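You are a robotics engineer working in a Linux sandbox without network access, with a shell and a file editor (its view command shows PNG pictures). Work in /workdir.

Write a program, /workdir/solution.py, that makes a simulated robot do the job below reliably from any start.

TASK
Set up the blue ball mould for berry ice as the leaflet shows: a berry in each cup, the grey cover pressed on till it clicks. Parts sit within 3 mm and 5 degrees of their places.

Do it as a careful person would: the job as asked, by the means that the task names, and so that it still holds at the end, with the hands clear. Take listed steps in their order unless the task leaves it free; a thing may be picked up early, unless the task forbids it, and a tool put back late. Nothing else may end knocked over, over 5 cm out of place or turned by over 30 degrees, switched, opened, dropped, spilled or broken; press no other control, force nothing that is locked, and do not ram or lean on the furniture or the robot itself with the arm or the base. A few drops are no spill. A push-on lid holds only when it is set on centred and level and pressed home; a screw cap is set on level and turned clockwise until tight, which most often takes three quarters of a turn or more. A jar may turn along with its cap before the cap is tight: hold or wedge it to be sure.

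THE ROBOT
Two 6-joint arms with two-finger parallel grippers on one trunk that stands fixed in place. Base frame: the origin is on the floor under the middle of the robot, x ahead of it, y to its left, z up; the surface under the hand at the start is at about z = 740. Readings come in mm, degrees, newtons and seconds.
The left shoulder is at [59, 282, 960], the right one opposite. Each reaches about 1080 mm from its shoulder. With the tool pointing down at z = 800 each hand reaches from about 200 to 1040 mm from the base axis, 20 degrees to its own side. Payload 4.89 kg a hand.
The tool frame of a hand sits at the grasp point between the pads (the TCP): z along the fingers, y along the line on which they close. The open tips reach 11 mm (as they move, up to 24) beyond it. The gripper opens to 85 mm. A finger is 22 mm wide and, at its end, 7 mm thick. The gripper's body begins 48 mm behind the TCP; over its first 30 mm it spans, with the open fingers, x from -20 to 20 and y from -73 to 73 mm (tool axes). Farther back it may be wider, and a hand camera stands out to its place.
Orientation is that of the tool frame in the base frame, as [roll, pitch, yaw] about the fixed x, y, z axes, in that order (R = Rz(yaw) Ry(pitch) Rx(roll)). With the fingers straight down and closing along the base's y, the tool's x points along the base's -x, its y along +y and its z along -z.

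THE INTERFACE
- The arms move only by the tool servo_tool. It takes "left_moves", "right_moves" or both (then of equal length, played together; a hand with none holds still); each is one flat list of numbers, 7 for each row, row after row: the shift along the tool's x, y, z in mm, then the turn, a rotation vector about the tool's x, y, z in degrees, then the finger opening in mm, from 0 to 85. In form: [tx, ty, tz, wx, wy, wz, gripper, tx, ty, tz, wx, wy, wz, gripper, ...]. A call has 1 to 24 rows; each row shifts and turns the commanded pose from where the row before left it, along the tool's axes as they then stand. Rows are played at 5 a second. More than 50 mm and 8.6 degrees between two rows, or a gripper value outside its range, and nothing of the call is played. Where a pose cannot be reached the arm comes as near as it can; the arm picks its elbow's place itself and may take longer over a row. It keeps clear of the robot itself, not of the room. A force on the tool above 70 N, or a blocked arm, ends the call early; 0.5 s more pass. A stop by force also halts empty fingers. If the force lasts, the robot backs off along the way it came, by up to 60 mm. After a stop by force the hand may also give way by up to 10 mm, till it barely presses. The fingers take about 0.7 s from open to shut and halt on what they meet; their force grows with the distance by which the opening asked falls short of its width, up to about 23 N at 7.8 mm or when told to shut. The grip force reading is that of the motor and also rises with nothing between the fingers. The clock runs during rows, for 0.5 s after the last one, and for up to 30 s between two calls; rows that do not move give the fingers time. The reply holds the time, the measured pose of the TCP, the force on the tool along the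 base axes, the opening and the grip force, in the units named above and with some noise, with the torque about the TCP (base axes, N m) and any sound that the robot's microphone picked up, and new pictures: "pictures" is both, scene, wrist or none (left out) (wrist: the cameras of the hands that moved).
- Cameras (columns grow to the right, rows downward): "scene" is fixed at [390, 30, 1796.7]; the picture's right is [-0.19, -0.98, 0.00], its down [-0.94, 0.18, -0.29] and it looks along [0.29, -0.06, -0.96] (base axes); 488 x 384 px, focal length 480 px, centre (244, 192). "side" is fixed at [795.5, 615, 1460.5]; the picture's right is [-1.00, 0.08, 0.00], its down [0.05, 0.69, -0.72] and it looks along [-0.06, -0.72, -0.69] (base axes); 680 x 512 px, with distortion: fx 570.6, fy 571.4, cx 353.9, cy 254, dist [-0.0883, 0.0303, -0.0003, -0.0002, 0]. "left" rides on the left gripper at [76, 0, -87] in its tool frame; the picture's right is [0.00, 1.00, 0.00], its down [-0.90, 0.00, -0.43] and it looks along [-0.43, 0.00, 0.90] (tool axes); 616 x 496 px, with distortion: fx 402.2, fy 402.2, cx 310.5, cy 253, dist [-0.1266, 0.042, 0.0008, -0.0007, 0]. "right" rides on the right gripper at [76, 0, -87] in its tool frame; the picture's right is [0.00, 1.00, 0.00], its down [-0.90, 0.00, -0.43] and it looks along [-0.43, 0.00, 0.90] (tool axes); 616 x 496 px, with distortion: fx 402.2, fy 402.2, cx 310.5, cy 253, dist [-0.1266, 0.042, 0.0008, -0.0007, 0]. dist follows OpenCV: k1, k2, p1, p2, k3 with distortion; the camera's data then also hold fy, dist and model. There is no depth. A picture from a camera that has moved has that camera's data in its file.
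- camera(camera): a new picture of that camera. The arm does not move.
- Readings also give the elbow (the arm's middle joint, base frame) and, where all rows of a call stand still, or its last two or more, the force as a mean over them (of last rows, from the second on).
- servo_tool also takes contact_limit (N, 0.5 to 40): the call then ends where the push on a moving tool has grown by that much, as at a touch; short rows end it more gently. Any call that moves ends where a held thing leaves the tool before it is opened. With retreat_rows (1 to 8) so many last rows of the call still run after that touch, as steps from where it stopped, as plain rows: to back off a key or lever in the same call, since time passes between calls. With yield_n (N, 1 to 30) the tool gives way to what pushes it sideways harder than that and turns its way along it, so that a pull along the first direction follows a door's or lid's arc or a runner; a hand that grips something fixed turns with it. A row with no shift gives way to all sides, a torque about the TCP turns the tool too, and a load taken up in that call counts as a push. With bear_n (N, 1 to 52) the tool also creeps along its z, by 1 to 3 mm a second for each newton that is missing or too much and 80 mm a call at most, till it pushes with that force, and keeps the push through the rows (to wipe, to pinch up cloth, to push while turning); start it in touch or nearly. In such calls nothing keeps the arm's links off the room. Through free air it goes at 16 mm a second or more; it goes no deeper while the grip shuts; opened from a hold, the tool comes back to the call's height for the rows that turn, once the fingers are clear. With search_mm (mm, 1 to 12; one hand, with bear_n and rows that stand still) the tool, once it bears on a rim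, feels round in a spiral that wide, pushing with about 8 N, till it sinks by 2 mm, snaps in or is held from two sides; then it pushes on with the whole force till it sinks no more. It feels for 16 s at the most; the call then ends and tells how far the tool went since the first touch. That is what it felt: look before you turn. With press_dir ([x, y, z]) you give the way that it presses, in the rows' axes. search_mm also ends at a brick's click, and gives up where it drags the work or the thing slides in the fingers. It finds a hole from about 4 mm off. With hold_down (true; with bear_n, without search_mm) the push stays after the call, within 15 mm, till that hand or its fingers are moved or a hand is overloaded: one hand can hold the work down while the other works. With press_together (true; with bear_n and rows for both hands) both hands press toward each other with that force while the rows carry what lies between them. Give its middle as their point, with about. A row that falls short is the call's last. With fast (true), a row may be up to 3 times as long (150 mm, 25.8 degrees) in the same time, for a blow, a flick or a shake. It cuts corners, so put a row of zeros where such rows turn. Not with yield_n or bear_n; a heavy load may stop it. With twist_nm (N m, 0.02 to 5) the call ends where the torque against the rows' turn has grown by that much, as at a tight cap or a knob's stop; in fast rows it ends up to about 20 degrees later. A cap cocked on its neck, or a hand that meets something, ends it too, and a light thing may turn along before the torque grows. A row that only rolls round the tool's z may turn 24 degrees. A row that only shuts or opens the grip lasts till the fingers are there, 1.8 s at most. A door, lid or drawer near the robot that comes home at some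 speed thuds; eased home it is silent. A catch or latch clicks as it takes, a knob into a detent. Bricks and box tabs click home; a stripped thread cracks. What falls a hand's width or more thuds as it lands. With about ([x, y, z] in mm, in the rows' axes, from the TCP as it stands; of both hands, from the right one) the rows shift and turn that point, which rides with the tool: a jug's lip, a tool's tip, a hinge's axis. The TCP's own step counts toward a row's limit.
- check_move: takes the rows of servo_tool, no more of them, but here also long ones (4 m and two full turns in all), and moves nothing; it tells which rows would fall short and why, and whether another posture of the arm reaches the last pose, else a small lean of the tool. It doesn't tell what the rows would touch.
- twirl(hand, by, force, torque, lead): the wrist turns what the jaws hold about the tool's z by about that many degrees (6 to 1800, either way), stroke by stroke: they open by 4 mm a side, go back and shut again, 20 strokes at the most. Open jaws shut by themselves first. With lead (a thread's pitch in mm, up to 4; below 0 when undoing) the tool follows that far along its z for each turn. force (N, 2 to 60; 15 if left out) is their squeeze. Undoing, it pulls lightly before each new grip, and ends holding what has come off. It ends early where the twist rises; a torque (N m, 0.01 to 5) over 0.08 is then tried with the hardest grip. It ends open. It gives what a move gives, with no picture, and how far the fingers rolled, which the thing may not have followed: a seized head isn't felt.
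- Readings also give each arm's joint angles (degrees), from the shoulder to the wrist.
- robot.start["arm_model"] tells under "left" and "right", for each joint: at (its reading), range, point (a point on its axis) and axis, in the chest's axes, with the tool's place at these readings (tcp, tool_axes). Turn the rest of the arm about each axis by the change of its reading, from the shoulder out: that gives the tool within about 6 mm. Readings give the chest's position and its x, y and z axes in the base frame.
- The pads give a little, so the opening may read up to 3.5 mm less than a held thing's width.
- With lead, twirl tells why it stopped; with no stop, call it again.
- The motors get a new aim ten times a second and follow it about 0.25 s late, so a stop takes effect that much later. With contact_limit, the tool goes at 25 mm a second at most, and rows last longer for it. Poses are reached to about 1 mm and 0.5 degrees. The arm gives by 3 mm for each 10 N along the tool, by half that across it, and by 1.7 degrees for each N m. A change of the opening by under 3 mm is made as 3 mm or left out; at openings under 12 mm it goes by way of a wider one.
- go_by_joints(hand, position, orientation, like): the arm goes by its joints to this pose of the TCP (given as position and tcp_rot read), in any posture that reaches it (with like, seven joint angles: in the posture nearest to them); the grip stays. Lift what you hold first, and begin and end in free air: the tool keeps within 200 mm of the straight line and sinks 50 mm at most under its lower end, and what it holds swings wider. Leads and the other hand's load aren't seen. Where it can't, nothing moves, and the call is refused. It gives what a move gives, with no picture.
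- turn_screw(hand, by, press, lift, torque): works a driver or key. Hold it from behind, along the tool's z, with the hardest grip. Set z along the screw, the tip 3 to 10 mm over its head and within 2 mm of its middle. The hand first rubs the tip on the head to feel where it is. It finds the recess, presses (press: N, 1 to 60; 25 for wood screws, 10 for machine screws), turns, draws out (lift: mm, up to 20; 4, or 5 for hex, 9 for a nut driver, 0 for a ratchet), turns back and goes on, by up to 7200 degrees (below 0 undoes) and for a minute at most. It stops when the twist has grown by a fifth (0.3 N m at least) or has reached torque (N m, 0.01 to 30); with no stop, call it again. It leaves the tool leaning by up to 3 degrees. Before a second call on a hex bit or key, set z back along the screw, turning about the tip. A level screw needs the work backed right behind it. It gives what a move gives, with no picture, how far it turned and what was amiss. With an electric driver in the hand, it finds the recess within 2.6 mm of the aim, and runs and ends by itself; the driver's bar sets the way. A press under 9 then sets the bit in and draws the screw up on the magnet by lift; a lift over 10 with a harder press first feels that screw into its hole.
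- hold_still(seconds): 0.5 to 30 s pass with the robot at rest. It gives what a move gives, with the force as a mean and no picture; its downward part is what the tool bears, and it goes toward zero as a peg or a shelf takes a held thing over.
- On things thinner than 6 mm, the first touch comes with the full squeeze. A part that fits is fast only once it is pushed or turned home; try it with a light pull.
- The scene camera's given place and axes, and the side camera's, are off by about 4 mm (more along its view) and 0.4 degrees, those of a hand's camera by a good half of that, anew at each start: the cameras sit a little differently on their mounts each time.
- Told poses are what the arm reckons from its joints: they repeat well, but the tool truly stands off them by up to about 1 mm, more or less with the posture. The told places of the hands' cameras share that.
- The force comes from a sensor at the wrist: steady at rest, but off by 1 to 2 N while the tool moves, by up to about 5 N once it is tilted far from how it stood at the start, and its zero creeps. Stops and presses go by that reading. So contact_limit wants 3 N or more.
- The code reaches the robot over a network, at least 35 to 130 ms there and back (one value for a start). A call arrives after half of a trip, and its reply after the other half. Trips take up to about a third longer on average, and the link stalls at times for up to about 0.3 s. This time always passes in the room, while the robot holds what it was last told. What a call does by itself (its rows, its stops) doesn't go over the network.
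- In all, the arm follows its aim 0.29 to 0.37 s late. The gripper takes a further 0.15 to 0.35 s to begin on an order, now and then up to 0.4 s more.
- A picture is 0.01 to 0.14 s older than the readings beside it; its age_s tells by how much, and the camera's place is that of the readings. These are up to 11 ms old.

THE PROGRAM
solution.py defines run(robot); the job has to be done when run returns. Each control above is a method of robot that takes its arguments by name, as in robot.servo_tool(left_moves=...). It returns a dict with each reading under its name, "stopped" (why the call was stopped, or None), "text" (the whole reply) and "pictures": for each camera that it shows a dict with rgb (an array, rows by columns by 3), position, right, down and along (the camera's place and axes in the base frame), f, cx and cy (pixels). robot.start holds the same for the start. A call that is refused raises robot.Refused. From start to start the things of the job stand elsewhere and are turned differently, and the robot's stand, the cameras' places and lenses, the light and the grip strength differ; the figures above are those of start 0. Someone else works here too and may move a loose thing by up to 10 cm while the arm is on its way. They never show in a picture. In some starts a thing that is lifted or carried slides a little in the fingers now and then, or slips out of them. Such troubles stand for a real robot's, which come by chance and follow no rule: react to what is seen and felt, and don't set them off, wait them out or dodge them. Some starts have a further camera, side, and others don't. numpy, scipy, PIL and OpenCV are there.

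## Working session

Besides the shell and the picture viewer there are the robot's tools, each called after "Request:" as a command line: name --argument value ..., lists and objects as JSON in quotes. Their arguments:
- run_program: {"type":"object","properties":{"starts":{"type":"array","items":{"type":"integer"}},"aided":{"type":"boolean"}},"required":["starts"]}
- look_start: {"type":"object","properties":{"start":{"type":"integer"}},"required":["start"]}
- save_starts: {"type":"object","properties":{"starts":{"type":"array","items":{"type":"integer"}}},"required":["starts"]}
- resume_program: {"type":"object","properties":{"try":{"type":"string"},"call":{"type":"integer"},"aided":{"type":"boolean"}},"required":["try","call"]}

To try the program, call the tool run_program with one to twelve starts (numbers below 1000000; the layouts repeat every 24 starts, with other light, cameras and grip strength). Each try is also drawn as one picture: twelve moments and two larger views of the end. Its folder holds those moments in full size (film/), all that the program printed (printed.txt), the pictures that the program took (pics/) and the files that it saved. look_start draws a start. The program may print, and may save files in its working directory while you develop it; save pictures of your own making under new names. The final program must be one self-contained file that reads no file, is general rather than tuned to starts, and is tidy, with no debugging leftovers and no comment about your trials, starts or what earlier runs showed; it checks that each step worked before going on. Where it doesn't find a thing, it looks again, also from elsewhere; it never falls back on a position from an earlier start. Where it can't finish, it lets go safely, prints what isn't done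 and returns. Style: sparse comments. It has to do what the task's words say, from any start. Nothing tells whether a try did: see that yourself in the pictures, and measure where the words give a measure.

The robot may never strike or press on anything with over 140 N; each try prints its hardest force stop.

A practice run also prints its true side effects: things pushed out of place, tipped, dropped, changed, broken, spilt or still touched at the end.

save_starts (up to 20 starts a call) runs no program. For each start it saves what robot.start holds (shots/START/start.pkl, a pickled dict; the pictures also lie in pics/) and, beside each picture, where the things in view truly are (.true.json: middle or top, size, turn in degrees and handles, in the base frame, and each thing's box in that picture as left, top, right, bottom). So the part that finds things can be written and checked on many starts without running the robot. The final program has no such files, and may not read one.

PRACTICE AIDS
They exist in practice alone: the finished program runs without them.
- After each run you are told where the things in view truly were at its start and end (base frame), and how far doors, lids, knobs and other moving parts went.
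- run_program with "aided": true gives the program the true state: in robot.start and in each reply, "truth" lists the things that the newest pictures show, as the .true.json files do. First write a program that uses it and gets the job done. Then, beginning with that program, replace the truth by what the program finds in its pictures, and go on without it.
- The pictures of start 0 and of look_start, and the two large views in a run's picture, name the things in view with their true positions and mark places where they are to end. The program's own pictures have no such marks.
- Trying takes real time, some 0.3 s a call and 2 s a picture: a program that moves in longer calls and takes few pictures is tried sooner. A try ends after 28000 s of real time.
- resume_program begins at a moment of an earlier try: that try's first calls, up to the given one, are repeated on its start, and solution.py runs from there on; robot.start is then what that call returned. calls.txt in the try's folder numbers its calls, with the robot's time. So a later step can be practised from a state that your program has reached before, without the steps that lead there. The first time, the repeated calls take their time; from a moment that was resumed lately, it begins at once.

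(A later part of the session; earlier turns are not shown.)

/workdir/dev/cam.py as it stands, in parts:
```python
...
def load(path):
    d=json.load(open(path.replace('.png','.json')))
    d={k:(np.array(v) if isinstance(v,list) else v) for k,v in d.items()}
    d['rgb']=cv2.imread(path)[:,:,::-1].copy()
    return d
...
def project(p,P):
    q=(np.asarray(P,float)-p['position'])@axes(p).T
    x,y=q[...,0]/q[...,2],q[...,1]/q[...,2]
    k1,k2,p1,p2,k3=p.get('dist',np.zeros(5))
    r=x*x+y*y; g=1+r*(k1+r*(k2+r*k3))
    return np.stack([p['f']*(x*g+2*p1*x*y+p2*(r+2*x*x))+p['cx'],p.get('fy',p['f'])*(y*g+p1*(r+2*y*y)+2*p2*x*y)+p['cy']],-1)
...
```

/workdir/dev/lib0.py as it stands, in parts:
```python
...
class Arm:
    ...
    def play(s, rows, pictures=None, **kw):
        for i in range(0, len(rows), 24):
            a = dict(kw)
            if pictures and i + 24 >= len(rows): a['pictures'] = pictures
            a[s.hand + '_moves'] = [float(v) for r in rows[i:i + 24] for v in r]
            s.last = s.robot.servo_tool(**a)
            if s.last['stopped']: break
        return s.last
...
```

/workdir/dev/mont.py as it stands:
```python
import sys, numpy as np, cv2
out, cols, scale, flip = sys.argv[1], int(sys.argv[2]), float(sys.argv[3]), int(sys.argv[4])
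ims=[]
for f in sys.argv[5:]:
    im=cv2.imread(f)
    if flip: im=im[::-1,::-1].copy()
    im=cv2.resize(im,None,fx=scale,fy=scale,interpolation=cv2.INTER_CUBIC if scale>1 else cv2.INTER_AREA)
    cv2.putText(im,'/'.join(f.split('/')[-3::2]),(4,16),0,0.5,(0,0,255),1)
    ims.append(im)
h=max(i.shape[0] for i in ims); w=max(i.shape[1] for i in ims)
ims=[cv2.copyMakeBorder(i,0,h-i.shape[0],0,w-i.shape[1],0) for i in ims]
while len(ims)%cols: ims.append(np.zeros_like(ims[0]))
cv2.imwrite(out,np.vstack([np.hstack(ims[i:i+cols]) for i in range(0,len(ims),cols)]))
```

```bash
cd /workdir; cat $(ls -d runs/* | tail -1)/printed.txt | grep -v "^left" | cut -c1-260; ls $(ls -d runs/* | tail -1)/pics/*right.png | xargs -n1 basename | tr '\n' ' '
```

```text
right go [742. -66. 850.] -> [741.8 -66.8 850.6] [-180.0, 0.0, 180.0] None F [-0.2, -0.4, -0.2] w 39.5 0.1 t 3.1
right go [742. -66. 778.] -> [742.5 -65.8 778. ] [-180.0, 0.0, 180.0] None F [-0.4, -0.1, -0.4] w 39.5 0.0 t 4.9
right go [742. -66. 778.] -> [742.5 -65.8 778.2] [-180.0, 0.1, 180.0] None F [-0.3, 0.0, -0.2] w 39.5 0.0 t 6.0
right go [742.5 -65.8 778.2] -> [742.5 -65.8 778.2] [-180.0, 0.1, 180.0] None F [-0.2, -0.1, -0.2] w 20.6 20.7 t 8.2
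right go [742. -66. 850.] -> [741.3 -66.5 849.2] [-180.0, 0.0, 180.0] None F [0.5, 0.6, -0.5] w 20.6 21.3 t 9.5
right go [ 842.3 -178.7  830. ] -> [ 842.5 -178.4  829.8] [-180.0, 0.1, 180.0] None F [-0.4, 0.2, -0.3] w 20.6 20.8 t 11.2
right go [ 842.3 -178.7  800. ] -> [ 842.2 -179.1  800.8] [-180.0, 0.1, 180.0] None F [0.2, 0.3, -0.1] w 20.6 21.0 t 12.4
right go [ 842.3 -178.7  800. ] -> [ 842.5 -177.9  799.5] [180.0, -0.5, 180.0] None F [0.1, -0.1, -0.3] w 20.6 20.8 t 13.5
CUP [ 842.33940499 -178.67048837  753.        ] [ 842.2 -178.1  778.3] stopped in row 10 (right hand): the force on the tool changed by as much as was asked; the commanded pose now lies on the row's line, as far along as the tool got [-0.4, 0.3, -0.2] 16.0
    T frozen raspberry [841.0, -178.0, 759.0] -75.0 1 [748.0, 770.0]
    T frozen raspberry [915.0, 84.0, 759.0] -47.0 0 [748.0, 770.0]
right go [ 842.2 -178.1  782.3] -> [ 842.2 -178.2  782.7] [180.0, -0.4, 180.0] None F [0.4, -0.7, -0.9] w 20.6 20.8 t 17.2
right go [ 842.2 -178.2  782.7] -> [ 842.3 -177.9  783.5] [179.9, -0.4, -179.9] None F [0.6, 1.4, 1.5] w 28.0 0.0 t 19.3
    T frozen raspberry [841.0, -179.0, 755.0] -69.0 0 [744.0, 766.0]
    T frozen raspberry [915.0, 84.0, 759.0] -47.0 0 [748.0, 770.0]
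right go [ 842.3 -178.7  850. ] -> [ 842.5 -178.9  849.5] [179.9, 0.0, -180.0] None F [-0.1, 0.2, -0.9] w 28.3 0.1 t 20.6
    T frozen raspberry [841.0, -179.0, 755.0] -69.0 0 [744.0, 766.0]
    T frozen raspberry [915.0, 84.0, 759.0] -47.0 0 [748.0, 770.0]
right go [733.  74. 850.] -> [734.3  73.9 848.7] [-179.9, 0.0, -180.0] None F [0.2, 0.1, -0.3] w 40.2 0.1 t 23.0
right go [733.  74. 777.] -> [732.7  73.9 776.9] [-179.9, 0.0, -180.0] None F [0.6, -0.2, -0.3] w 40.2 0.2 t 24.7
right go [733.  74. 777.] -> [732.7  73.9 777.1] [-179.9, 0.0, -180.0] None F [0.4, 0.1, -0.5] w 40.2 0.1 t 25.9
right go [732.7  73.9 777.1] -> [732.7  73.9 777.2] [-179.9, 0.0, -180.0] None F [0.4, -0.3, -0.3] w 22.8 20.4 t 28.2
right go [733.  74. 850.] -> [733.2  73.8 849.8] [-179.9, 0.0, -180.0] None F [0.4, -0.2, -1.3] w 22.8 20.8 t 29.5
right go [ 827.1 -228.4  830. ] -> [ 826.1 -228.7  829.2] [179.9, 0.1, 180.0] None F [-0.2, 0.3, -0.6] w 22.8 20.7 t 32.0
right go [ 827.1 -228.4  800. ] -> [ 827.2 -228.7  799.8] [179.9, 0.1, 180.0] None F [-0.1, 0.2, -0.3] w 22.8 20.6 t 33.2
right go [ 827.1 -228.4  800. ] -> [ 827.3 -227.8  799.8] [179.9, 0.1, 180.0] None F [0.0, 0.2, -0.8] w 22.8 20.9 t 34.3
CUP [ 827.13607634 -228.39833568  753.        ] [ 827.6 -227.7  782.8] stopped in row 8 (right hand): the force on the tool changed by as much as was asked; the commanded pose now lies on the row's line, as far along as the tool got [0.3, -0.1, -0.6] 36.6
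    T frozen blackberry [818.0, 116.0, 758.0] -71.0 99 [746.0, 769.0]
    T frozen blackberry [828.0, -227.0, 763.0] -120.0 99 [752.0, 775.0]
right go [ 827.6 -227.7  786.8] -> [ 826.6 -227.7  786.9] [179.9, 0.1, 180.0] None F [-0.1, -0.1, -0.8] w 22.8 21.4 t 37.7
right go [ 826.6 -227.7  786.9] -> [ 826.6 -227.7  787.1] [179.9, 0.1, 180.0] None F [0.0, -0.2, -0.4] w 28.0 0.0 t 39.8
    T frozen blackberry [818.0, 116.0, 758.0] -71.0 99 [746.0, 769.0]
    T frozen blackberry [827.0, -230.0, 754.0] -125.0 82 [738.0, 769.0]
right go [ 827.1 -228.4  850. ] -> [ 827.4 -228.4  849.7] [179.9, 0.1, 180.0] None F [0.2, -0.1, -0.6] w 28.3 0.0 t 41.2
    T frozen blackberry [818.0, 116.0, 758.0] -71.0 99 [746.0, 769.0]
    T frozen blackberry [827.0, -230.0, 754.0] -125.0 82 [738.0, 769.0]
right go [780.  47. 850.] -> [780.5  46.9 849.5] [-179.8, -0.4, -180.0] None F [0.3, -0.3, -0.1] w 40.2 0.0 t 43.5
right go [780.  47. 779.] -> [780.3  46.8 779.4] [-179.8, 0.1, 180.0] None F [0.3, -0.4, -0.1] w 39.9 0.1 t 45.2
right go [780.  47. 779.] -> [780.5  46.8 778.5] [179.7, 0.1, 180.0] None F [-0.1, 0.5, -0.3] w 39.9 0.1 t 46.4
right go [780.5  46.8 778.5] -> [780.5  46.8 778.5] [179.7, 0.1, 180.0] None F [-0.3, 0.4, -0.3] w 22.4 20.5 t 48.5
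right go [780.  47. 850.] -> [779.4  47.1 850.5] [-179.9, -0.3, 179.9] None F [-0.3, -0.3, -0.8] w 22.4 21.1 t 49.8
right go [ 811.9 -278.1  830. ] -> [ 812.1 -277.6  829.5] [179.9, 0.3, 179.9] None F [0.4, 0.3, -0.8] w 22.4 21.1 t 52.6
right go [ 811.9 -278.1  800. ] -> [ 811.9 -278.6  799.6] [179.9, -0.2, 180.0] None F [-0.4, 0.0, -0.1] w 22.4 20.8 t 53.7
right go [ 811.9 -278.1  800. ] -> [ 811.7 -277.8  800.5] [179.9, -0.2, 180.0] None F [-0.4, -0.1, -0.8] w 22.4 21.2 t 54.8
CUP [ 811.9327477  -278.12618299  753.        ] [ 811.8 -277.8  783.5] stopped in row 8 (right hand): the force on the tool changed by as much as was asked; the commanded pose now lies on the row's line, as far along as the tool got [-0.3, -0.5, 0.1] 57.0
    T frozen gooseberry [902.0, 32.0, 760.0] 34.0 0 [748.0, 772.0]
    T frozen gooseberry [811.0, -278.0, 765.0] -100.0 0 [753.0, 777.0]
right go [ 811.8 -277.8  787.5] -> [ 811.9 -277.6  787.4] [179.9, -0.2, 180.0] None F [0.1, 0.1, -1.0] w 22.4 21.0 t 58.1
right go [ 811.9 -277.6  787.4] -> [ 811.8 -277.6  787.4] [179.9, 0.3, -180.0] None F [0.6, -0.2, -0.2] w 28.0 0.1 t 60.2
    T frozen gooseberry [902.0, 32.0, 760.0] 34.0 0 [748.0, 772.0]
    T frozen gooseberry [811.0, -277.0, 756.0] -104.0 0 [744.0, 768.0]
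right go [ 811.9 -278.1  850. ] -> [ 812.1 -278.   850.3] [-179.6, -0.2, -180.0] None F [0.4, -0.2, -1.0] w 28.0 0.0 t 61.6
    T frozen gooseberry [902.0, 32.0, 760.0] 34.0 0 [748.0, 772.0]
    T frozen gooseberry [811.0, -277.0, 756.0] -104.0 0 [744.0, 768.0]
right go [ 839. -545.  850.] -> [ 839.5 -545.1  848.9] [179.9, 0.4, -90.9] None F [-0.2, 0.1, -0.2] w 85.0 0.0 t 65.5
right go [ 839. -545.  793.] -> [ 838.6 -545.1  792.4] [179.9, -0.1, -90.9] None F [0.1, 0.0, 0.0] w 85.0 0.1 t 66.9
right go [ 839. -545.  793.] -> [ 839.3 -545.1  793.9] [-179.6, -0.1, -90.9] None F [0.0, -0.3, -0.7] w 85.0 0.1 t 68.0
right go [ 839.3 -545.1  793.9] -> [ 838.9 -545.   794.7] [179.8, -0.1, -90.9] None F [-0.9, 0.6, 4.5] w 57.7 20.8 t 70.8
    T grey dome cover [838.0, -545.0, 767.0] -91.0 2 [745.0, 789.0]
right go [ 839. -545.  850.] -> [ 839.3 -544.9  848.6] [-179.7, -0.1, -91.3] None F [0.1, -0.3, -2.0] w 53.9 17.2 t 73.2
    T grey dome cover [839.0, -545.0, 820.0] -91.0 2 [798.0, 842.0]
t: 73.2
right_position: [839.3, -544.9, 848.6]
right_tcp_rot: [-179.7, -0.1, -91.3]
right_ft_force: [0.1, -0.3, -2.0]
right_mean force: [0.05, -0.37, -1.78]
right_ft_torque: [0.04, 0.02, -0.02]
right_grip_width: 53.9
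right_gripper_force: 17.2
right_joint angles: [-18.9, 48.0, 0.0, 65.1, 113.5, 90.1, -107.6]
right_elbow: [361.0, -516.1, 1244.0]
right joints allow a turn about the tool's z of: [280.0, -60.0]
chest position: [-0.0, -0.2, 960.0]
chest axes: [[1.0, 0.0, 0.0], [0.0, 1.0, 0.0], [0.0, 0.0, 1.0]]
right go [ 852. -236.  850.] -> [ 850.8 -236.   850.1] [-179.8, 0.0, -106.8] None F [0.6, -0.2, -1.5] w 52.8 18.0 t 78.0
    T grey dome cover [850.0, -236.0, 821.0] -107.0 2 [800.0, 843.0]
right go [ 852. -236.  822.] -> [ 852.2 -235.9  821.2] [-179.9, -0.1, -107.2] None F [-0.1, 0.0, -1.0] w 74.9 21.2 t 80.0
right go [ 852. -236.  822.] -> [ 851.4 -236.   822.3] [-179.9, -0.1, -107.2] None F [0.3, 0.4, -1.6] w 74.9 20.8 t 81.1
    T grey dome cover [851.0, -236.0, 799.0] -107.0 1 [778.0, 819.0]
t: 83.5
right_position: [851.9, -236.1, 809.0]
right_tcp_rot: [-179.9, -0.1, -107.2]
right_ft_force: [0.4, 0.2, -1.2]
right_ft_torque: [-0.02, 0.06, -0.01]
right_grip_width: 74.9
right_gripper_force: 20.6
right_joint angles: [3.6, 53.9, 0.0, 60.0, 114.0, 90.1, -69.2]
right_elbow: [402.1, -391.1, 1210.1]
right joints allow a turn about the tool's z of: [240.0, -100.0]
chest position: [0.1, -0.2, 960.0]
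chest axes: [[1.0, 0.0, -0.0001], [0.0, 1.0, 0.0], [0.0001, 0.0, 1.0]]
stopped in row 9 (right hand): the force on the tool changed by as much as was asked; the commanded pose now lies on the row's line, as far along as the tool got
    T grey dome cover [852.0, -236.0, 785.0] -107.0 1 [765.0, 806.0]
[ 851.8 -235.9  807.8] [0.1, 0.1, -1.4] 74.9 None []
    T grey dome cover [852.0, -236.0, 784.0] -107.0 1 [764.0, 804.0]
[ 851.9 -235.9  806.5] [0.1, -0.2, -1.3] 74.9 None []
    T grey dome cover [852.0, -236.0, 783.0] -107.0 1 [762.0, 803.0]
[ 852.  -236.   805.8] [0.0, -0.2, 0.6] 74.9 None []
    T grey dome cover [852.0, -236.0, 782.0] -107.0 0 [762.0, 802.0]
[ 852.  -236.   805.5] [-1.1, -0.4, 3.6] 74.9 None []
    T grey dome cover [852.0, -236.0, 782.0] -107.0 0 [762.0, 801.0]
[ 852.  -236.   805.4] [-1.6, -0.2, 5.8] 74.9 None []
    T grey dome cover [852.0, -236.0, 782.0] -107.0 0 [762.0, 801.0]
[ 852.4 -235.8  805.2] [-2.6, -0.5, 8.9] 74.9 None []
    T grey dome cover [852.0, -236.0, 782.0] -107.0 0 [762.0, 801.0]
[ 852.3 -235.8  805.2] [-0.1, -0.4, 10.8] 74.9 None []
    T grey dome cover [852.0, -236.0, 782.0] -107.0 0 [762.0, 801.0]
[ 852.2 -235.6  804.5] [-3.4, -0.7, 13.3] 74.9 None []
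    T grey dome cover [852.0, -236.0, 781.0] -107.0 0 [762.0, 801.0]
[ 852.2 -235.5  804.3] [-1.0, -0.8, 14.1] 74.9 None []
    T grey dome cover [852.0, -236.0, 781.0] -107.0 0 [762.0, 801.0]
[ 852.2 -235.4  804. ] [-1.5, -1.0, 17.0] 74.9 None []
    T grey dome cover [852.0, -236.0, 781.0] -107.0 0 [762.0, 801.0]
right go [ 852.2 -235.4  804. ] -> [ 852.1 -235.4  804.3] [-179.9, 0.0, -107.2] None F [0.0, -0.1, -0.4] w 85.0 0.0 t 95.8
right go [ 852. -236.  880.] -> [ 851.7 -236.5  869.5] [-179.9, 0.0, -107.2] None F [0.4, -0.5, -0.9] w 85.0 0.1 t 97.2
    T blue ball mould [852.0, -236.0, 753.0] -107.0 0 [740.0, 765.0]
    T frozen raspberry [841.0, -177.0, 755.0] -70.0 0 [744.0, 766.0]
    T frozen raspberry [915.0, 84.0, 759.0] -47.0 0 [748.0, 770.0]
    T frozen blackberry [818.0, 116.0, 758.0] -71.0 99 [746.0, 769.0]
    T frozen blackberry [827.0, -229.0, 754.0] -125.0 82 [738.0, 769.0]
    T frozen gooseberry [902.0, 32.0, 760.0] 34.0 0 [748.0, 772.0]
    T frozen gooseberry [811.0, -277.0, 756.0] -104.0 0 [744.0, 768.0]
    T grey dome cover [852.0, -236.0, 782.0] -107.0 0 [762.0, 801.0]
    T berry ice leaflet [1070.0, -281.0, 873.0] -91.0 0 [740.0, 1005.0]
    T white berry board [815.0, 18.0, 745.0] -95.0 0 [740.0, 751.0]
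    T green cover board [839.0, -545.0, 745.0] -91.0 0 [740.0, 751.0]
000_right.png 001_right.png 003_right.png 005_right.png 007_right.png 011_right.png 014_right.png 015_right.png 016_right.png 019_right.png 020_right.png 023_right.png 027_right.png 029_right.png 031_right.png 032_right.png 035_right.png 036_right.png 038_right.png 042_right.png 045_right.png 046_right.png 047_right.png 050_right.png 051_right.png 053_right.png 054_right.png 056_right.png 057_right.png 059_right.png 060_right.png 061_right.png 062_right.png 063_right.png 064_right.png 066_right.png 067_right.png 068_right.png 069_right.png 072_right.png 
```

```bash
cd /workdir; P=runs/006_start1/pics; python3 dev/mont.py v/a.png 3 1.0 1 $P/046_right.png $P/047_right.png $P/050_right.png $P/051_right.png $P/053_right.png $P/054_right.png $P/056_right.png $P/069_right.png $P/072_right.png
```

```text
(no output)
```

View /workdir/v/a.png

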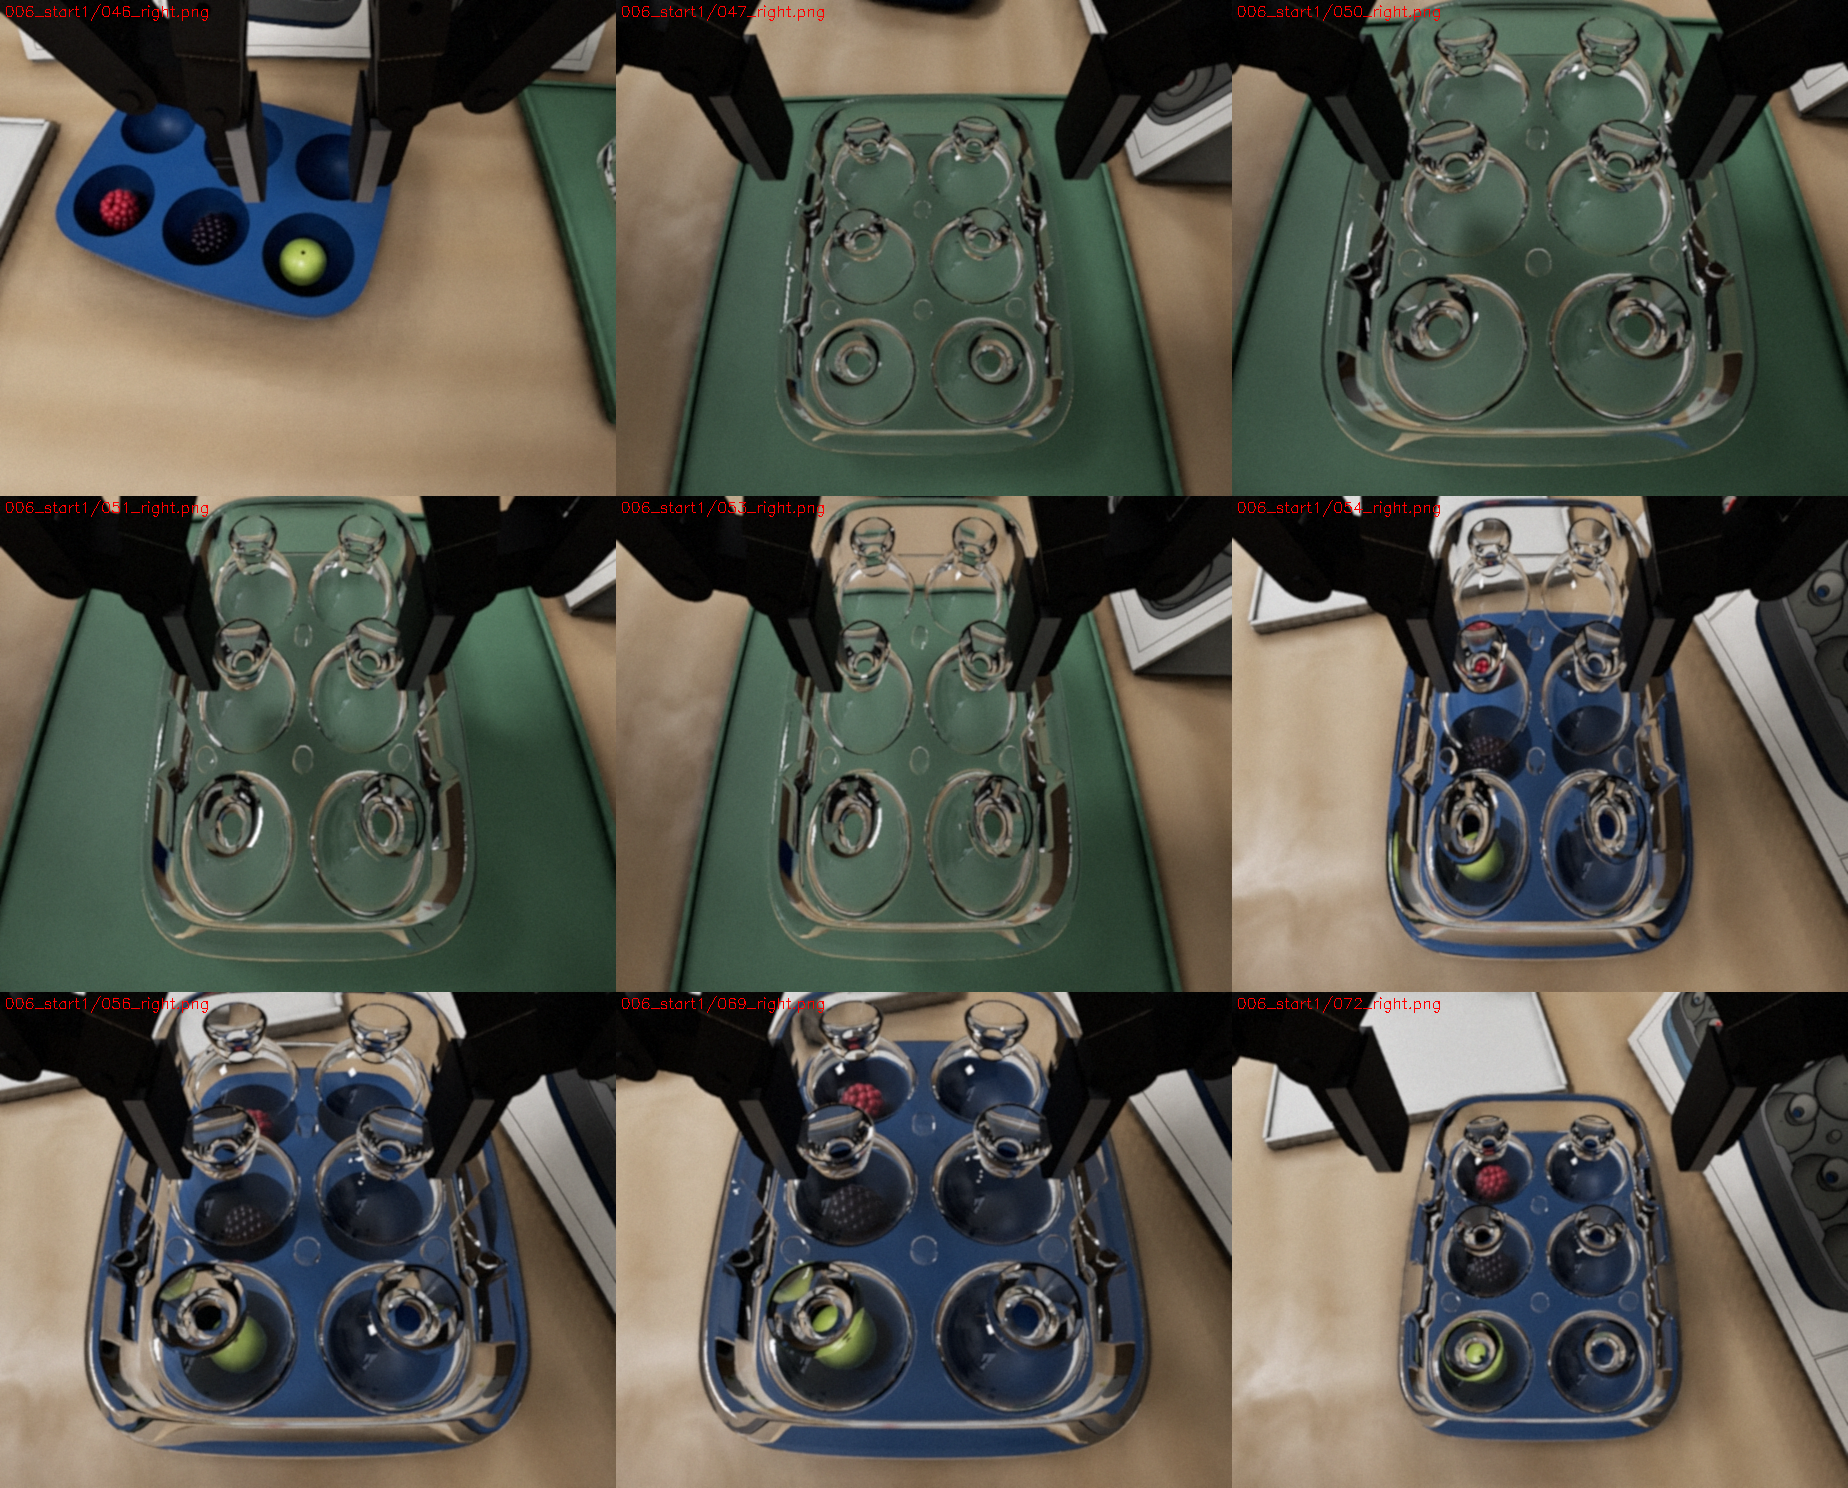

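```bash
cd /workdir; tail -15 runs/006_start1/calls.txt; cat dev/lib0.py > solution.py; cat >> solution.py <<'E'
def tr(r, key):
    for t in r.get('truth', []):
        if key in t['name']: print('    T', t['name'], t['centre'], t['yaw'], t['tilt'], t['foot_top_z'])
def extra(r): return [l for l in r['text'].split('\n') if not l.startswith(('left', 'right', 'chest', 't:'))]
def run(robot):
    a = Arm(robot, 'right'); a.grip = 0
    for i in range(16):
        r = a.play([[0,0,1.2,0,0,0,a.grip]])
        print(a.p, r['right_ft_force'], r['right_grip_width'], r['stopped'], extra(r), [k for k in r if not k.startswith(('left','right'))])
        if r['right_ft_force'][2] > 52: break
    r = a.play([[0,0,-5,0,0,0,a.grip]]*2, pictures='wrist'); tr(r, 'dome')
    print(r['text'])
    r = a.play([[0,0,-3,0,0,0,a.grip]]*4, pictures='wrist'); tr(r, 'dome'); tr(r, 'mould')
    print(a.p, r['right_ft_force'], r['right_grip_width'], r['stopped'], extra(r))
    r = a.play([[0,0,-3,0,0,0,a.grip]]*3, pictures='wrist'); tr(r, 'dome'); tr(r, 'mould')
    print(a.p, r['right_ft_force'], r['right_grip_width'], r['stopped'], extra(r))
E
```

```text
43 80.0 s servo_tool
44 81.1 s servo_tool
45 83.5 s servo_tool
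46 84.4 s servo_tool
47 85.3 s servo_tool
48 86.3 s servo_tool
49 87.2 s servo_tool
50 88.2 s servo_tool
51 89.1 s servo_tool
52 90.0 s servo_tool
53 91.0 s servo_tool
54 91.9 s servo_tool
55 92.8 s servo_tool
56 95.8 s servo_tool
57 97.2 s servo_tool
```

Request:
resume_program --try "006_start1" --call 55 --aided true

```text
start 1: the program ran to its end; ended at 113 s after 19 calls; force stops 0; side effects: berry cover is still touched; picture: runs/007_start1/film.png
truly, at the start (base frame, mm): blue ball mould middle [852.0, -236.0, 753.0], turned -107.0 degrees; frozen raspberry middle [742.0, -66.0, 759.0], turned -76.0 degrees; frozen raspberry middle [915.0, 84.0, 759.0], turned -47.0 degrees; frozen blackberry middle [818.0, 116.0, 758.0], turned -71.0 degrees; frozen blackberry middle [733.0, 74.0, 758.0], turned -120.0 degrees; frozen gooseberry middle [902.0, 32.0, 760.0], turned 34.0 degrees; frozen gooseberry middle [780.0, 47.0, 760.0], turned -99.0 degrees; grey dome cover middle [839.0, -545.0, 767.0], turned -91.0 degrees; white berry board middle [815.0, 18.0, 745.0], turned -95.0 degrees
truly, at the end (base frame, mm): blue ball mould middle [851.0, -237.0, 755.0], turned -107.0 degrees; frozen raspberry middle [841.0, -178.0, 757.0], turned -69.0 degrees; frozen raspberry middle [915.0, 84.0, 759.0], turned -47.0 degrees; frozen blackberry middle [818.0, 116.0, 758.0], turned -71.0 degrees; frozen blackberry middle [827.0, -230.0, 756.0], turned -125.0 degrees; frozen gooseberry middle [902.0, 32.0, 760.0], turned 34.0 degrees; frozen gooseberry middle [810.0, -277.0, 758.0], turned -104.0 degrees; grey dome cover middle [852.0, -237.0, 783.0], turned -107.0 degrees; berry ice leaflet middle [1070.0, -281.0, 873.0], turned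 -91.0 degrees; white berry board middle [815.0, 18.0, 745.0], turned -95.0 degrees; green cover board middle [839.0, -545.0, 745.0], turned -91.0 degrees
 74.9 None [] ['stopped', 'text', 't', 'chest position', 'chest axes', 'truth', 'pictures']
[ 852.6 -235.4  802.7] [-5.8, -1.7, 31.9] 74.9 None [] ['stopped', 'text', 't', 'chest position', 'chest axes', 'truth', 'pictures']
[ 852.7 -235.4  802.7] [-6.0, 0.5, 33.6] 74.9 None [] ['stopped', 'text', 't', 'chest position', 'chest axes', 'truth', 'pictures']
[ 853.  -235.4  802.6] [-6.9, -1.9, 35.5] 74.9 None [] ['stopped', 'text', 't', 'chest position', 'chest axes', 'truth', 'pictures']
[ 853.2 -235.4  802.6] [-6.9, 0.2, 37.2] 75.2 None [] ['stopped', 'text', 't', 'chest position', 'chest axes', 'truth', 'pictures']
[ 853.3 -235.4  802.4] [-5.4, 0.5, 38.5] 75.6 None [] ['stopped', 'text', 't', 'chest position', 'chest axes', 'truth', 'pictures']
[ 853.8 -235.4  801.6] [-4.4, 0.2, 39.1] 76.6 None [] ['stopped', 'text', 't', 'chest position', 'chest axes', 'truth', 'pictures']
[ 853.8 -235.3  795.7] [-2.2, 0.5, 32.0] 88.5 None [] ['stopped', 'text', 't', 'chest position', 'chest axes', 'truth', 'pictures']
[ 853.9 -235.3  795.7] [-2.9, 0.6, 33.8] 88.5 None [] ['stopped', 'text', 't', 'chest position', 'chest axes', 'truth', 'pictures']
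[ 854.  -235.3  795.6] [-3.3, 0.5, 35.5] 88.5 None [] ['stopped', 'text', 't', 'chest position', 'chest axes', 'truth', 'pictures']
    T grey dome cover [854.0, -236.0, 780.0] -107.0 0 [761.0, 800.0]
t: 110.4
left_position: [599.1, 154.1, 1054.2]
left_tcp_rot: [180.0, 0.0, -180.0]
left_ft_force: [0.6, -0.2, -0.1]
left_ft_torque: [0.03, 0.08, 0.01]
left_grip_width: 85.0
left_gripper_force: 0.0
left_joint angles: [13.4, 14.0, 0.0, 87.3, 101.2, 90.0, 13.4]
left_elbow: [158.0, 389.0, 1372.0]
right_position: [853.8, -235.6, 802.0]
right_tcp_rot: [-179.9, 0.5, -107.1]
right_ft_force: [-1.1, 1.0, 29.2]
right_ft_torque: [0.04, 0.37, -0.01]
right_grip_width: 75.6
right_gripper_force: 17.2
right_joint angles: [3.5, 54.6, 0.0, 60.0, 114.8, 89.6, -69.5]
right_elbow: [405.9, -392.0, 1206.1]
right joints allow a turn about the tool's z of: [240.0, -100.0]
chest position: [-0.7, 0.1, 960.0]
chest axes: [[1.0, 0.0, 0.0009], [0.0, 1.0, -0.0003], [-0.0009, 0.0003, 1.0]]
    T grey dome cover [854.0, -236.0, 780.0] -107.0 0 [761.0, 800.0]
    T blue ball mould [854.0, -236.0, 753.0] -107.0 0 [740.0, 765.0]
[ 853.8 -235.6  802.3] [4.7, 1.7, 7.4] 75.2 None []
    T grey dome cover [852.0, -237.0, 783.0] -107.0 0 [764.0, 803.0]
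    T blue ball mould [851.0, -237.0, 755.0] -107.0 0 [743.0, 768.0]
[ 851.4 -236.4  805.2] [0.6, -0.2, -2.7] 74.9 None []
```

```bash
cd /workdir; cat $(ls -d runs/* | tail -1)/printed.txt | grep -v "^left" | cut -c1-300
```

```text
[ 852.3 -235.5  803.9] [-1.8, 1.1, 19.3] 74.9 None [] ['stopped', 'text', 't', 'chest position', 'chest axes', 'truth', 'pictures']
[ 852.4 -235.5  803.9] [-2.6, -1.3, 21.3] 74.9 None [] ['stopped', 'text', 't', 'chest position', 'chest axes', 'truth', 'pictures']
[ 852.5 -235.4  803.8] [-3.1, -1.3, 23.0] 74.9 None [] ['stopped', 'text', 't', 'chest position', 'chest axes', 'truth', 'pictures']
[ 852.6 -235.5  803.7] [-3.7, 0.7, 24.6] 74.9 None [] ['stopped', 'text', 't', 'chest position', 'chest axes', 'truth', 'pictures']
[ 852.7 -235.3  803.5] [-3.8, -1.2, 26.2] 74.9 None ['heard: snap'] ['stopped', 'text', 't', 'chest position', 'chest axes', 'heard', 'truth', 'pictures']
[ 852.3 -235.5  802.9] [-4.4, -1.6, 26.5] 74.9 None [] ['stopped', 'text', 't', 'chest position', 'chest axes', 'truth', 'pictures']
[ 852.4 -235.5  802.8] [-5.3, -1.7, 29.9] 74.9 None [] ['stopped', 'text', 't', 'chest position', 'chest axes', 'truth', 'pictures']
[ 852.6 -235.4  802.7] [-5.8, -1.7, 31.9] 74.9 None [] ['stopped', 'text', 't', 'chest position', 'chest axes', 'truth', 'pictures']
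[ 852.7 -235.4  802.7] [-6.0, 0.5, 33.6] 74.9 None [] ['stopped', 'text', 't', 'chest position', 'chest axes', 'truth', 'pictures']
[ 853.  -235.4  802.6] [-6.9, -1.9, 35.5] 74.9 None [] ['stopped', 'text', 't', 'chest position', 'chest axes', 'truth', 'pictures']
[ 853.2 -235.4  802.6] [-6.9, 0.2, 37.2] 75.2 None [] ['stopped', 'text', 't', 'chest position', 'chest axes', 'truth', 'pictures']
[ 853.3 -235.4  802.4] [-5.4, 0.5, 38.5] 75.6 None [] ['stopped', 'text', 't', 'chest position', 'chest axes', 'truth', 'pictures']
[ 853.8 -235.4  801.6] [-4.4, 0.2, 39.1] 76.6 None [] ['stopped', 'text', 't', 'chest position', 'chest axes', 'truth', 'pictures']
[ 853.8 -235.3  795.7] [-2.2, 0.5, 32.0] 88.5 None [] ['stopped', 'text', 't', 'chest position', 'chest axes', 'truth', 'pictures']
[ 853.9 -235.3  795.7] [-2.9, 0.6, 33.8] 88.5 None [] ['stopped', 'text', 't', 'chest position', 'chest axes', 'truth', 'pictures']
[ 854.  -235.3  795.6] [-3.3, 0.5, 35.5] 88.5 None [] ['stopped', 'text', 't', 'chest position', 'chest axes', 'truth', 'pictures']
    T grey dome cover [854.0, -236.0, 780.0] -107.0 0 [761.0, 800.0]
t: 110.4
right_position: [853.8, -235.6, 802.0]
right_tcp_rot: [-179.9, 0.5, -107.1]
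right_ft_force: [-1.1, 1.0, 29.2]
right_ft_torque: [0.04, 0.37, -0.01]
right_grip_width: 75.6
right_gripper_force: 17.2
right_joint angles: [3.5, 54.6, 0.0, 60.0, 114.8, 89.6, -69.5]
right_elbow: [405.9, -392.0, 1206.1]
right joints allow a turn about the tool's z of: [240.0, -100.0]
chest position: [-0.7, 0.1, 960.0]
chest axes: [[1.0, 0.0, 0.0009], [0.0, 1.0, -0.0003], [-0.0009, 0.0003, 1.0]]
    T grey dome cover [854.0, -236.0, 780.0] -107.0 0 [761.0, 800.0]
    T blue ball mould [854.0, -236.0, 753.0] -107.0 0 [740.0, 765.0]
[ 853.8 -235.6  802.3] [4.7, 1.7, 7.4] 75.2 None []
    T grey dome cover [852.0, -237.0, 783.0] -107.0 0 [764.0, 803.0]
    T blue ball mould [851.0, -237.0, 755.0] -107.0 0 [743.0, 768.0]
[ 851.4 -236.4  805.2] [0.6, -0.2, -2.7] 74.9 None []
```

```bash
cd /workdir; cat > dev/t2.py <<'E'
from cam import *
import pickle, glob
np.set_printoptions(precision=2,suppress=True,linewidth=200)
def things(i):
    th={}
    for f in glob.glob(f'shots/{i}/pics/*.true.json'):
        for t in json.load(open(f))['things']: th[(t['name'],tuple(t['centre']))]=t
    return list(th.values())
def ch(c): c=np.array(c,float)+2; return np.array([np.log(c[0]/c[1]),np.log(c[2]/c[1]),c.mean()])
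if __name__=='__main__':
  S={}
  for i in range(24):
    s=pickle.load(open(f'shots/{i}/start.pkl','rb')); th=things(i)
    wb=[t for t in th if 'white' in t['name']]; m=[t for t in th if 'mould' in t['name']][0]
    bs=[t for t in th if 'frozen' in t['name']]
    out=[]
    for b in bs:
        c=np.array(b['centre']); gap=None
        if wb:
            a=np.radians(wb[0]['yaw']); d=c[:2]-wb[0]['centre'][:2]; q=np.abs([d@[np.cos(a),np.sin(a)],d@[-np.sin(a),np.cos(a)]])-[120,110]
            gap=np.linalg.norm(np.maximum(q,0)) if q.max()>0 else q.max()
        near=min(np.linalg.norm(c-o['centre']) for o in bs if o is not b)
        out.append(f"{b['name'][7]}{int(c[2])} R{np.hypot(c[0]-60,c[1]+420):.0f} L{np.hypot(c[0]-60,c[1]-420):.0f} g{gap if gap is None else round(gap)} n{near:.0f}")
    print(i,' | '.join(out))
    for cam,p in s['pictures'].items():
        H,W=p['rgb'].shape[:2]
        def col(P):
            uv=project(p,P).round().astype(int); uv=uv[(uv[:,0]>=0)&(uv[:,0]<W)&(uv[:,1]>=0)&(uv[:,1]<H)]
            return ch(np.median(p['rgb'][uv[:,1],uv[:,0]],0)) if len(uv)>0.6*len(P) else None
        g=np.random.default_rng(0).uniform(-1,1,(200,3))*[1,1,0]
        wood=col(np.array([560,m['centre'][1]+100,740])+g*[50,100,0])
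        if wood is None or wood[2]<70: continue
        S.setdefault('wood',[]).append(wood)
        vis=json.load(open(f'shots/{i}/pics/000_{cam}.true.json'))['things']
        for t in vis:
            r=5 if 'frozen' in t['name'] else 80 if 'board' in t['name'] else 50
            c=col(np.array(t['centre'])+g*r)
            if c is not None: S.setdefault(t['name'],[]).append([*(c[:2]),*(c[:2]-wood[:2]),c[2]/wood[2]])
  for k,v in S.items():
    v=np.array(v); print(k,len(v)); print(np.percentile(v,[2,10,50,90,98],axis=0).T)
E
python3 dev/t2.py
```

```text
0 r759 R900 L622 g-24 n24 | r759 R823 L660 g-35 n54 | b758 R881 L600 g-22 n24 | b758 R875 L805 g-22 n111 | g760 R775 L719 g-13 n52 | g760 R778 L672 g-17 n52
1 r759 R768 L837 g-30 n119 | r759 R992 L919 g-16 n54 | b758 R928 L817 g-22 n79 | b758 R835 L757 g-23 n54 | g760 R956 L927 g-25 n54 | g760 R858 L811 g-73 n54
2 r751 R950 L776 g11 n50 | r759 R710 L753 g-34 n82 | b758 R866 L852 g-29 n103 | b750 R841 L962 g59 n133 | g760 R934 L807 g-24 n50 | g760 R767 L829 g-13 n82
3 r751 R1052 L975 g61 n89 | r759 R834 L806 g-59 n84 | b750 R962 L1029 g15 n144 | b758 R859 L888 g-73 n84 | g760 R972 L896 g-27 n89 | g760 R922 L805 g-16 n91
4 r751 R695 L778 g21 n71 | r759 R813 L835 g-62 n52 | b758 R806 L705 g-31 n120 | b758 R865 L863 g-76 n52 | g752 R776 L905 g45 n108 | g760 R764 L791 g-39 n55
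5 r759 R999 L962 g-12 n92 | r751 R786 L772 g20 n66 | b758 R790 L832 g-19 n66 | b758 R903 L975 g-27 n62 | g760 R912 L931 g-75 n58 | g760 R855 L911 g-48 n58
6 r751 R841 L652 g26 n92 | r759 R925 L890 g-34 n78 | b750 R718 L714 g35 n149 | b752 R987 L820 g11 n97 | g760 R898 L741 g-23 n92 | g760 R852 L830 g-89 n78
7 r759 R1025 L734 g-23 n49 | r759 R979 L696 g-25 n49 | b758 R1007 L813 g-93 n53 | b758 R938 L798 g-55 n71 | g760 R1005 L854 g-63 n53 | g752 R1136 L934 g41 n132
8 r759 R834 L803 g-32 n52 | r759 R932 L750 g-57 n117 | b750 R1023 L882 g12 n98 | b758 R770 L753 g-14 n67 | g760 R832 L756 g-54 n52 | g752 R996 L938 g31 n98
9 r759 R935 L836 g-21 n87 | r759 R957 L778 g-53 n79 | b758 R917 L655 g-24 n81 | b758 R815 L673 g-30 n56 | g760 R982 L729 g-12 n79 | g752 R784 L619 g24 n56
10 r759 R873 L670 g-34 n88 | r759 R1038 L779 g-30 n42 | b758 R1020 L811 g-29 n57 | b750 R903 L565 g49 n135 | g752 R788 L617 g41 n88 | g760 R1076 L817 g-13 n42
11 r759 R915 L761 g-104 n46 | r759 R838 L680 g-12 n71 | b758 R963 L882 g-12 n77 | b758 R996 L766 g-33 n94 | g760 R797 L717 g-18 n71 | g760 R935 L807 g-75 n46
12 r759 R1038 L806 gNone n56 | r750 R1025 L684 gNone n93 | b750 R1088 L948 gNone n84 | b758 R1053 L772 gNone n56 | g760 R1006 L905 gNone n84 | g760 R953 L715 gNone n99
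13 r759 R925 L749 g-83 n75 | r751 R1004 L932 g24 n154 | b758 R1043 L839 g-28 n121 | b750 R752 L717 g23 n55 | g760 R803 L752 g-18 n55 | g760 R963 L713 g-21 n75
14 r759 R837 L689 g-59 n46 | r759 R949 L807 g-27 n94 | b758 R801 L648 g-13 n46 | b758 R866 L800 g-16 n94 | g752 R761 L739 g22 n106 | g760 R982 L729 g-31 n120
15 r759 R821 L722 g-16 n39 | r759 R979 L674 g-13 n60 | b758 R937 L688 g-29 n60 | b758 R1081 L848 g-25 n114 | g752 R1044 L741 g16 n74 | g760 R847 L760 g-12 n39
16 r759 R966 L889 g-72 n49 | r751 R776 L772 g25 n73 | b750 R1050 L978 g25 n54 | b758 R848 L802 g-34 n73 | g760 R962 L759 g-13 n154 | g760 R1014 L925 g-26 n49
17 r759 R828 L849 g-18 n104 | r751 R976 L938 g45 n116 | b758 R778 L745 g-41 n50 | b758 R844 L666 g-28 n85 | g760 R965 L839 g-14 n116 | g760 R788 L703 g-24 n50
18 r751 R649 L741 g26 n61 | r759 R929 L831 g-27 n158 | b758 R788 L703 g-38 n108 | b750 R829 L922 g27 n186 | g751 R843 L622 g23 n123 | g760 R707 L743 g-15 n61
19 r759 R917 L755 g-98 n73 | r759 R994 L823 g-16 n52 | b758 R847 L773 g-47 n92 | b758 R954 L828 g-32 n52 | g751 R1045 L770 g26 n116 | g752 R752 L644 g39 n138
20 r751 R827 L742 gNone n73 | r759 R932 L793 gNone n79 | b758 R845 L813 gNone n73 | b758 R1120 L920 gNone n110 | g752 R885 L707 gNone n86 | g760 R1010 L849 gNone n79
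21 r759 R925 L861 g-66 n44 | r751 R884 L634 g34 n143 | b758 R829 L770 g-47 n67 | b758 R962 L902 g-22 n44 | g760 R955 L777 g-24 n124 | g760 R841 L834 g-40 n67
22 r759 R986 L979 gNone n92 | r751 R820 L820 gNone n78 | b750 R1125 L1006 gNone n165 | b758 R951 L890 gNone n56 | g760 R896 L848 gNone n56 | g760 R945 L812 gNone n89
23 r759 R905 L753 g-28 n50 | r751 R821 L684 g59 n91 | b758 R863 L813 g-20 n102 | b758 R1054 L916 g-16 n85 | g760 R954 L771 g-60 n50 | g760 R1106 L900 g-12 n85
wood 76
[[ -0.14   0.05   0.11   0.15   0.18]
 [ -0.3   -0.25  -0.18  -0.12   0.04]
 [ 96.5  149.   174.92 203.17 221.5 ]]
blue ball mould 72
[[-1.19 -1.01 -0.83 -0.69 -0.58]
 [ 0.31  0.46  0.58  0.69  0.73]
 [-1.27 -1.11 -0.93 -0.79 -0.56]
 [ 0.34  0.61  0.77  0.87  0.9 ]
 [ 0.21  0.23  0.29  0.37  0.55]]
frozen raspberry 136
[[ 0.04  0.53  1.47  1.84  1.98]
 [-0.21  0.    0.31  0.48  0.56]
 [-0.08  0.5   1.34  1.73  1.87]
 [-0.08  0.19  0.49  0.66  0.73]
 [ 0.09  0.22  0.38  0.52  1.14]]
frozen blackberry 136
[[-0.02  0.05  0.27  0.44  0.64]
 [-0.29 -0.04  0.33  0.56  0.76]
 [-0.16 -0.05  0.18  0.34  0.54]
 [-0.14  0.17  0.52  0.76  0.9 ]
 [ 0.05  0.07  0.11  0.31  0.99]]
frozen gooseberry 135
[[-0.21 -0.17 -0.1  -0.03  0.05]
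 [-1.07 -0.96 -0.71 -0.47 -0.03]
 [-0.31 -0.28 -0.22 -0.09  0.13]
 [-0.88 -0.79 -0.52 -0.32  0.22]
 [ 0.09  0.49  0.79  0.99  1.66]]
grey dome cover 66
[[-0.35 -0.26 -0.21 -0.02  0.08]
 [-0.24 -0.22 -0.16 -0.03  0.09]
 [-0.44 -0.38 -0.32 -0.13 -0.02]
 [-0.19 -0.02  0.02  0.14  0.25]
 [ 0.13  0.32  0.45  0.57  0.92]]
white berry board 59
[[-0.05 -0.03  0.    0.03  0.03]
 [-0.07 -0.04 -0.01  0.02  0.03]
 [-0.15 -0.14 -0.11 -0.09  0.06]
 [ 0.12  0.14  0.18  0.22  0.24]
 [ 0.99  1.1   1.19  1.27  1.31]]
green cover board 51
[[-0.38 -0.32 -0.24 -0.17  0.  ]
 [-0.23 -0.21 -0.16 -0.1   0.05]
 [-0.47 -0.41 -0.35 -0.22 -0.08]
 [-0.18 -0.03  0.01  0.07  0.21]
 [ 0.35  0.4   0.47  0.57  0.89]]
berry ice leaflet 10
[[-0.18 -0.11 -0.01  0.04  0.07]
 [-0.07 -0.04  0.01  0.13  0.17]
 [-0.13 -0.11 -0.1  -0.07 -0.07]
 [ 0.11  0.11  0.15  0.2   0.28]
 [ 0.81  0.9   1.09  1.17  1.43]]
```

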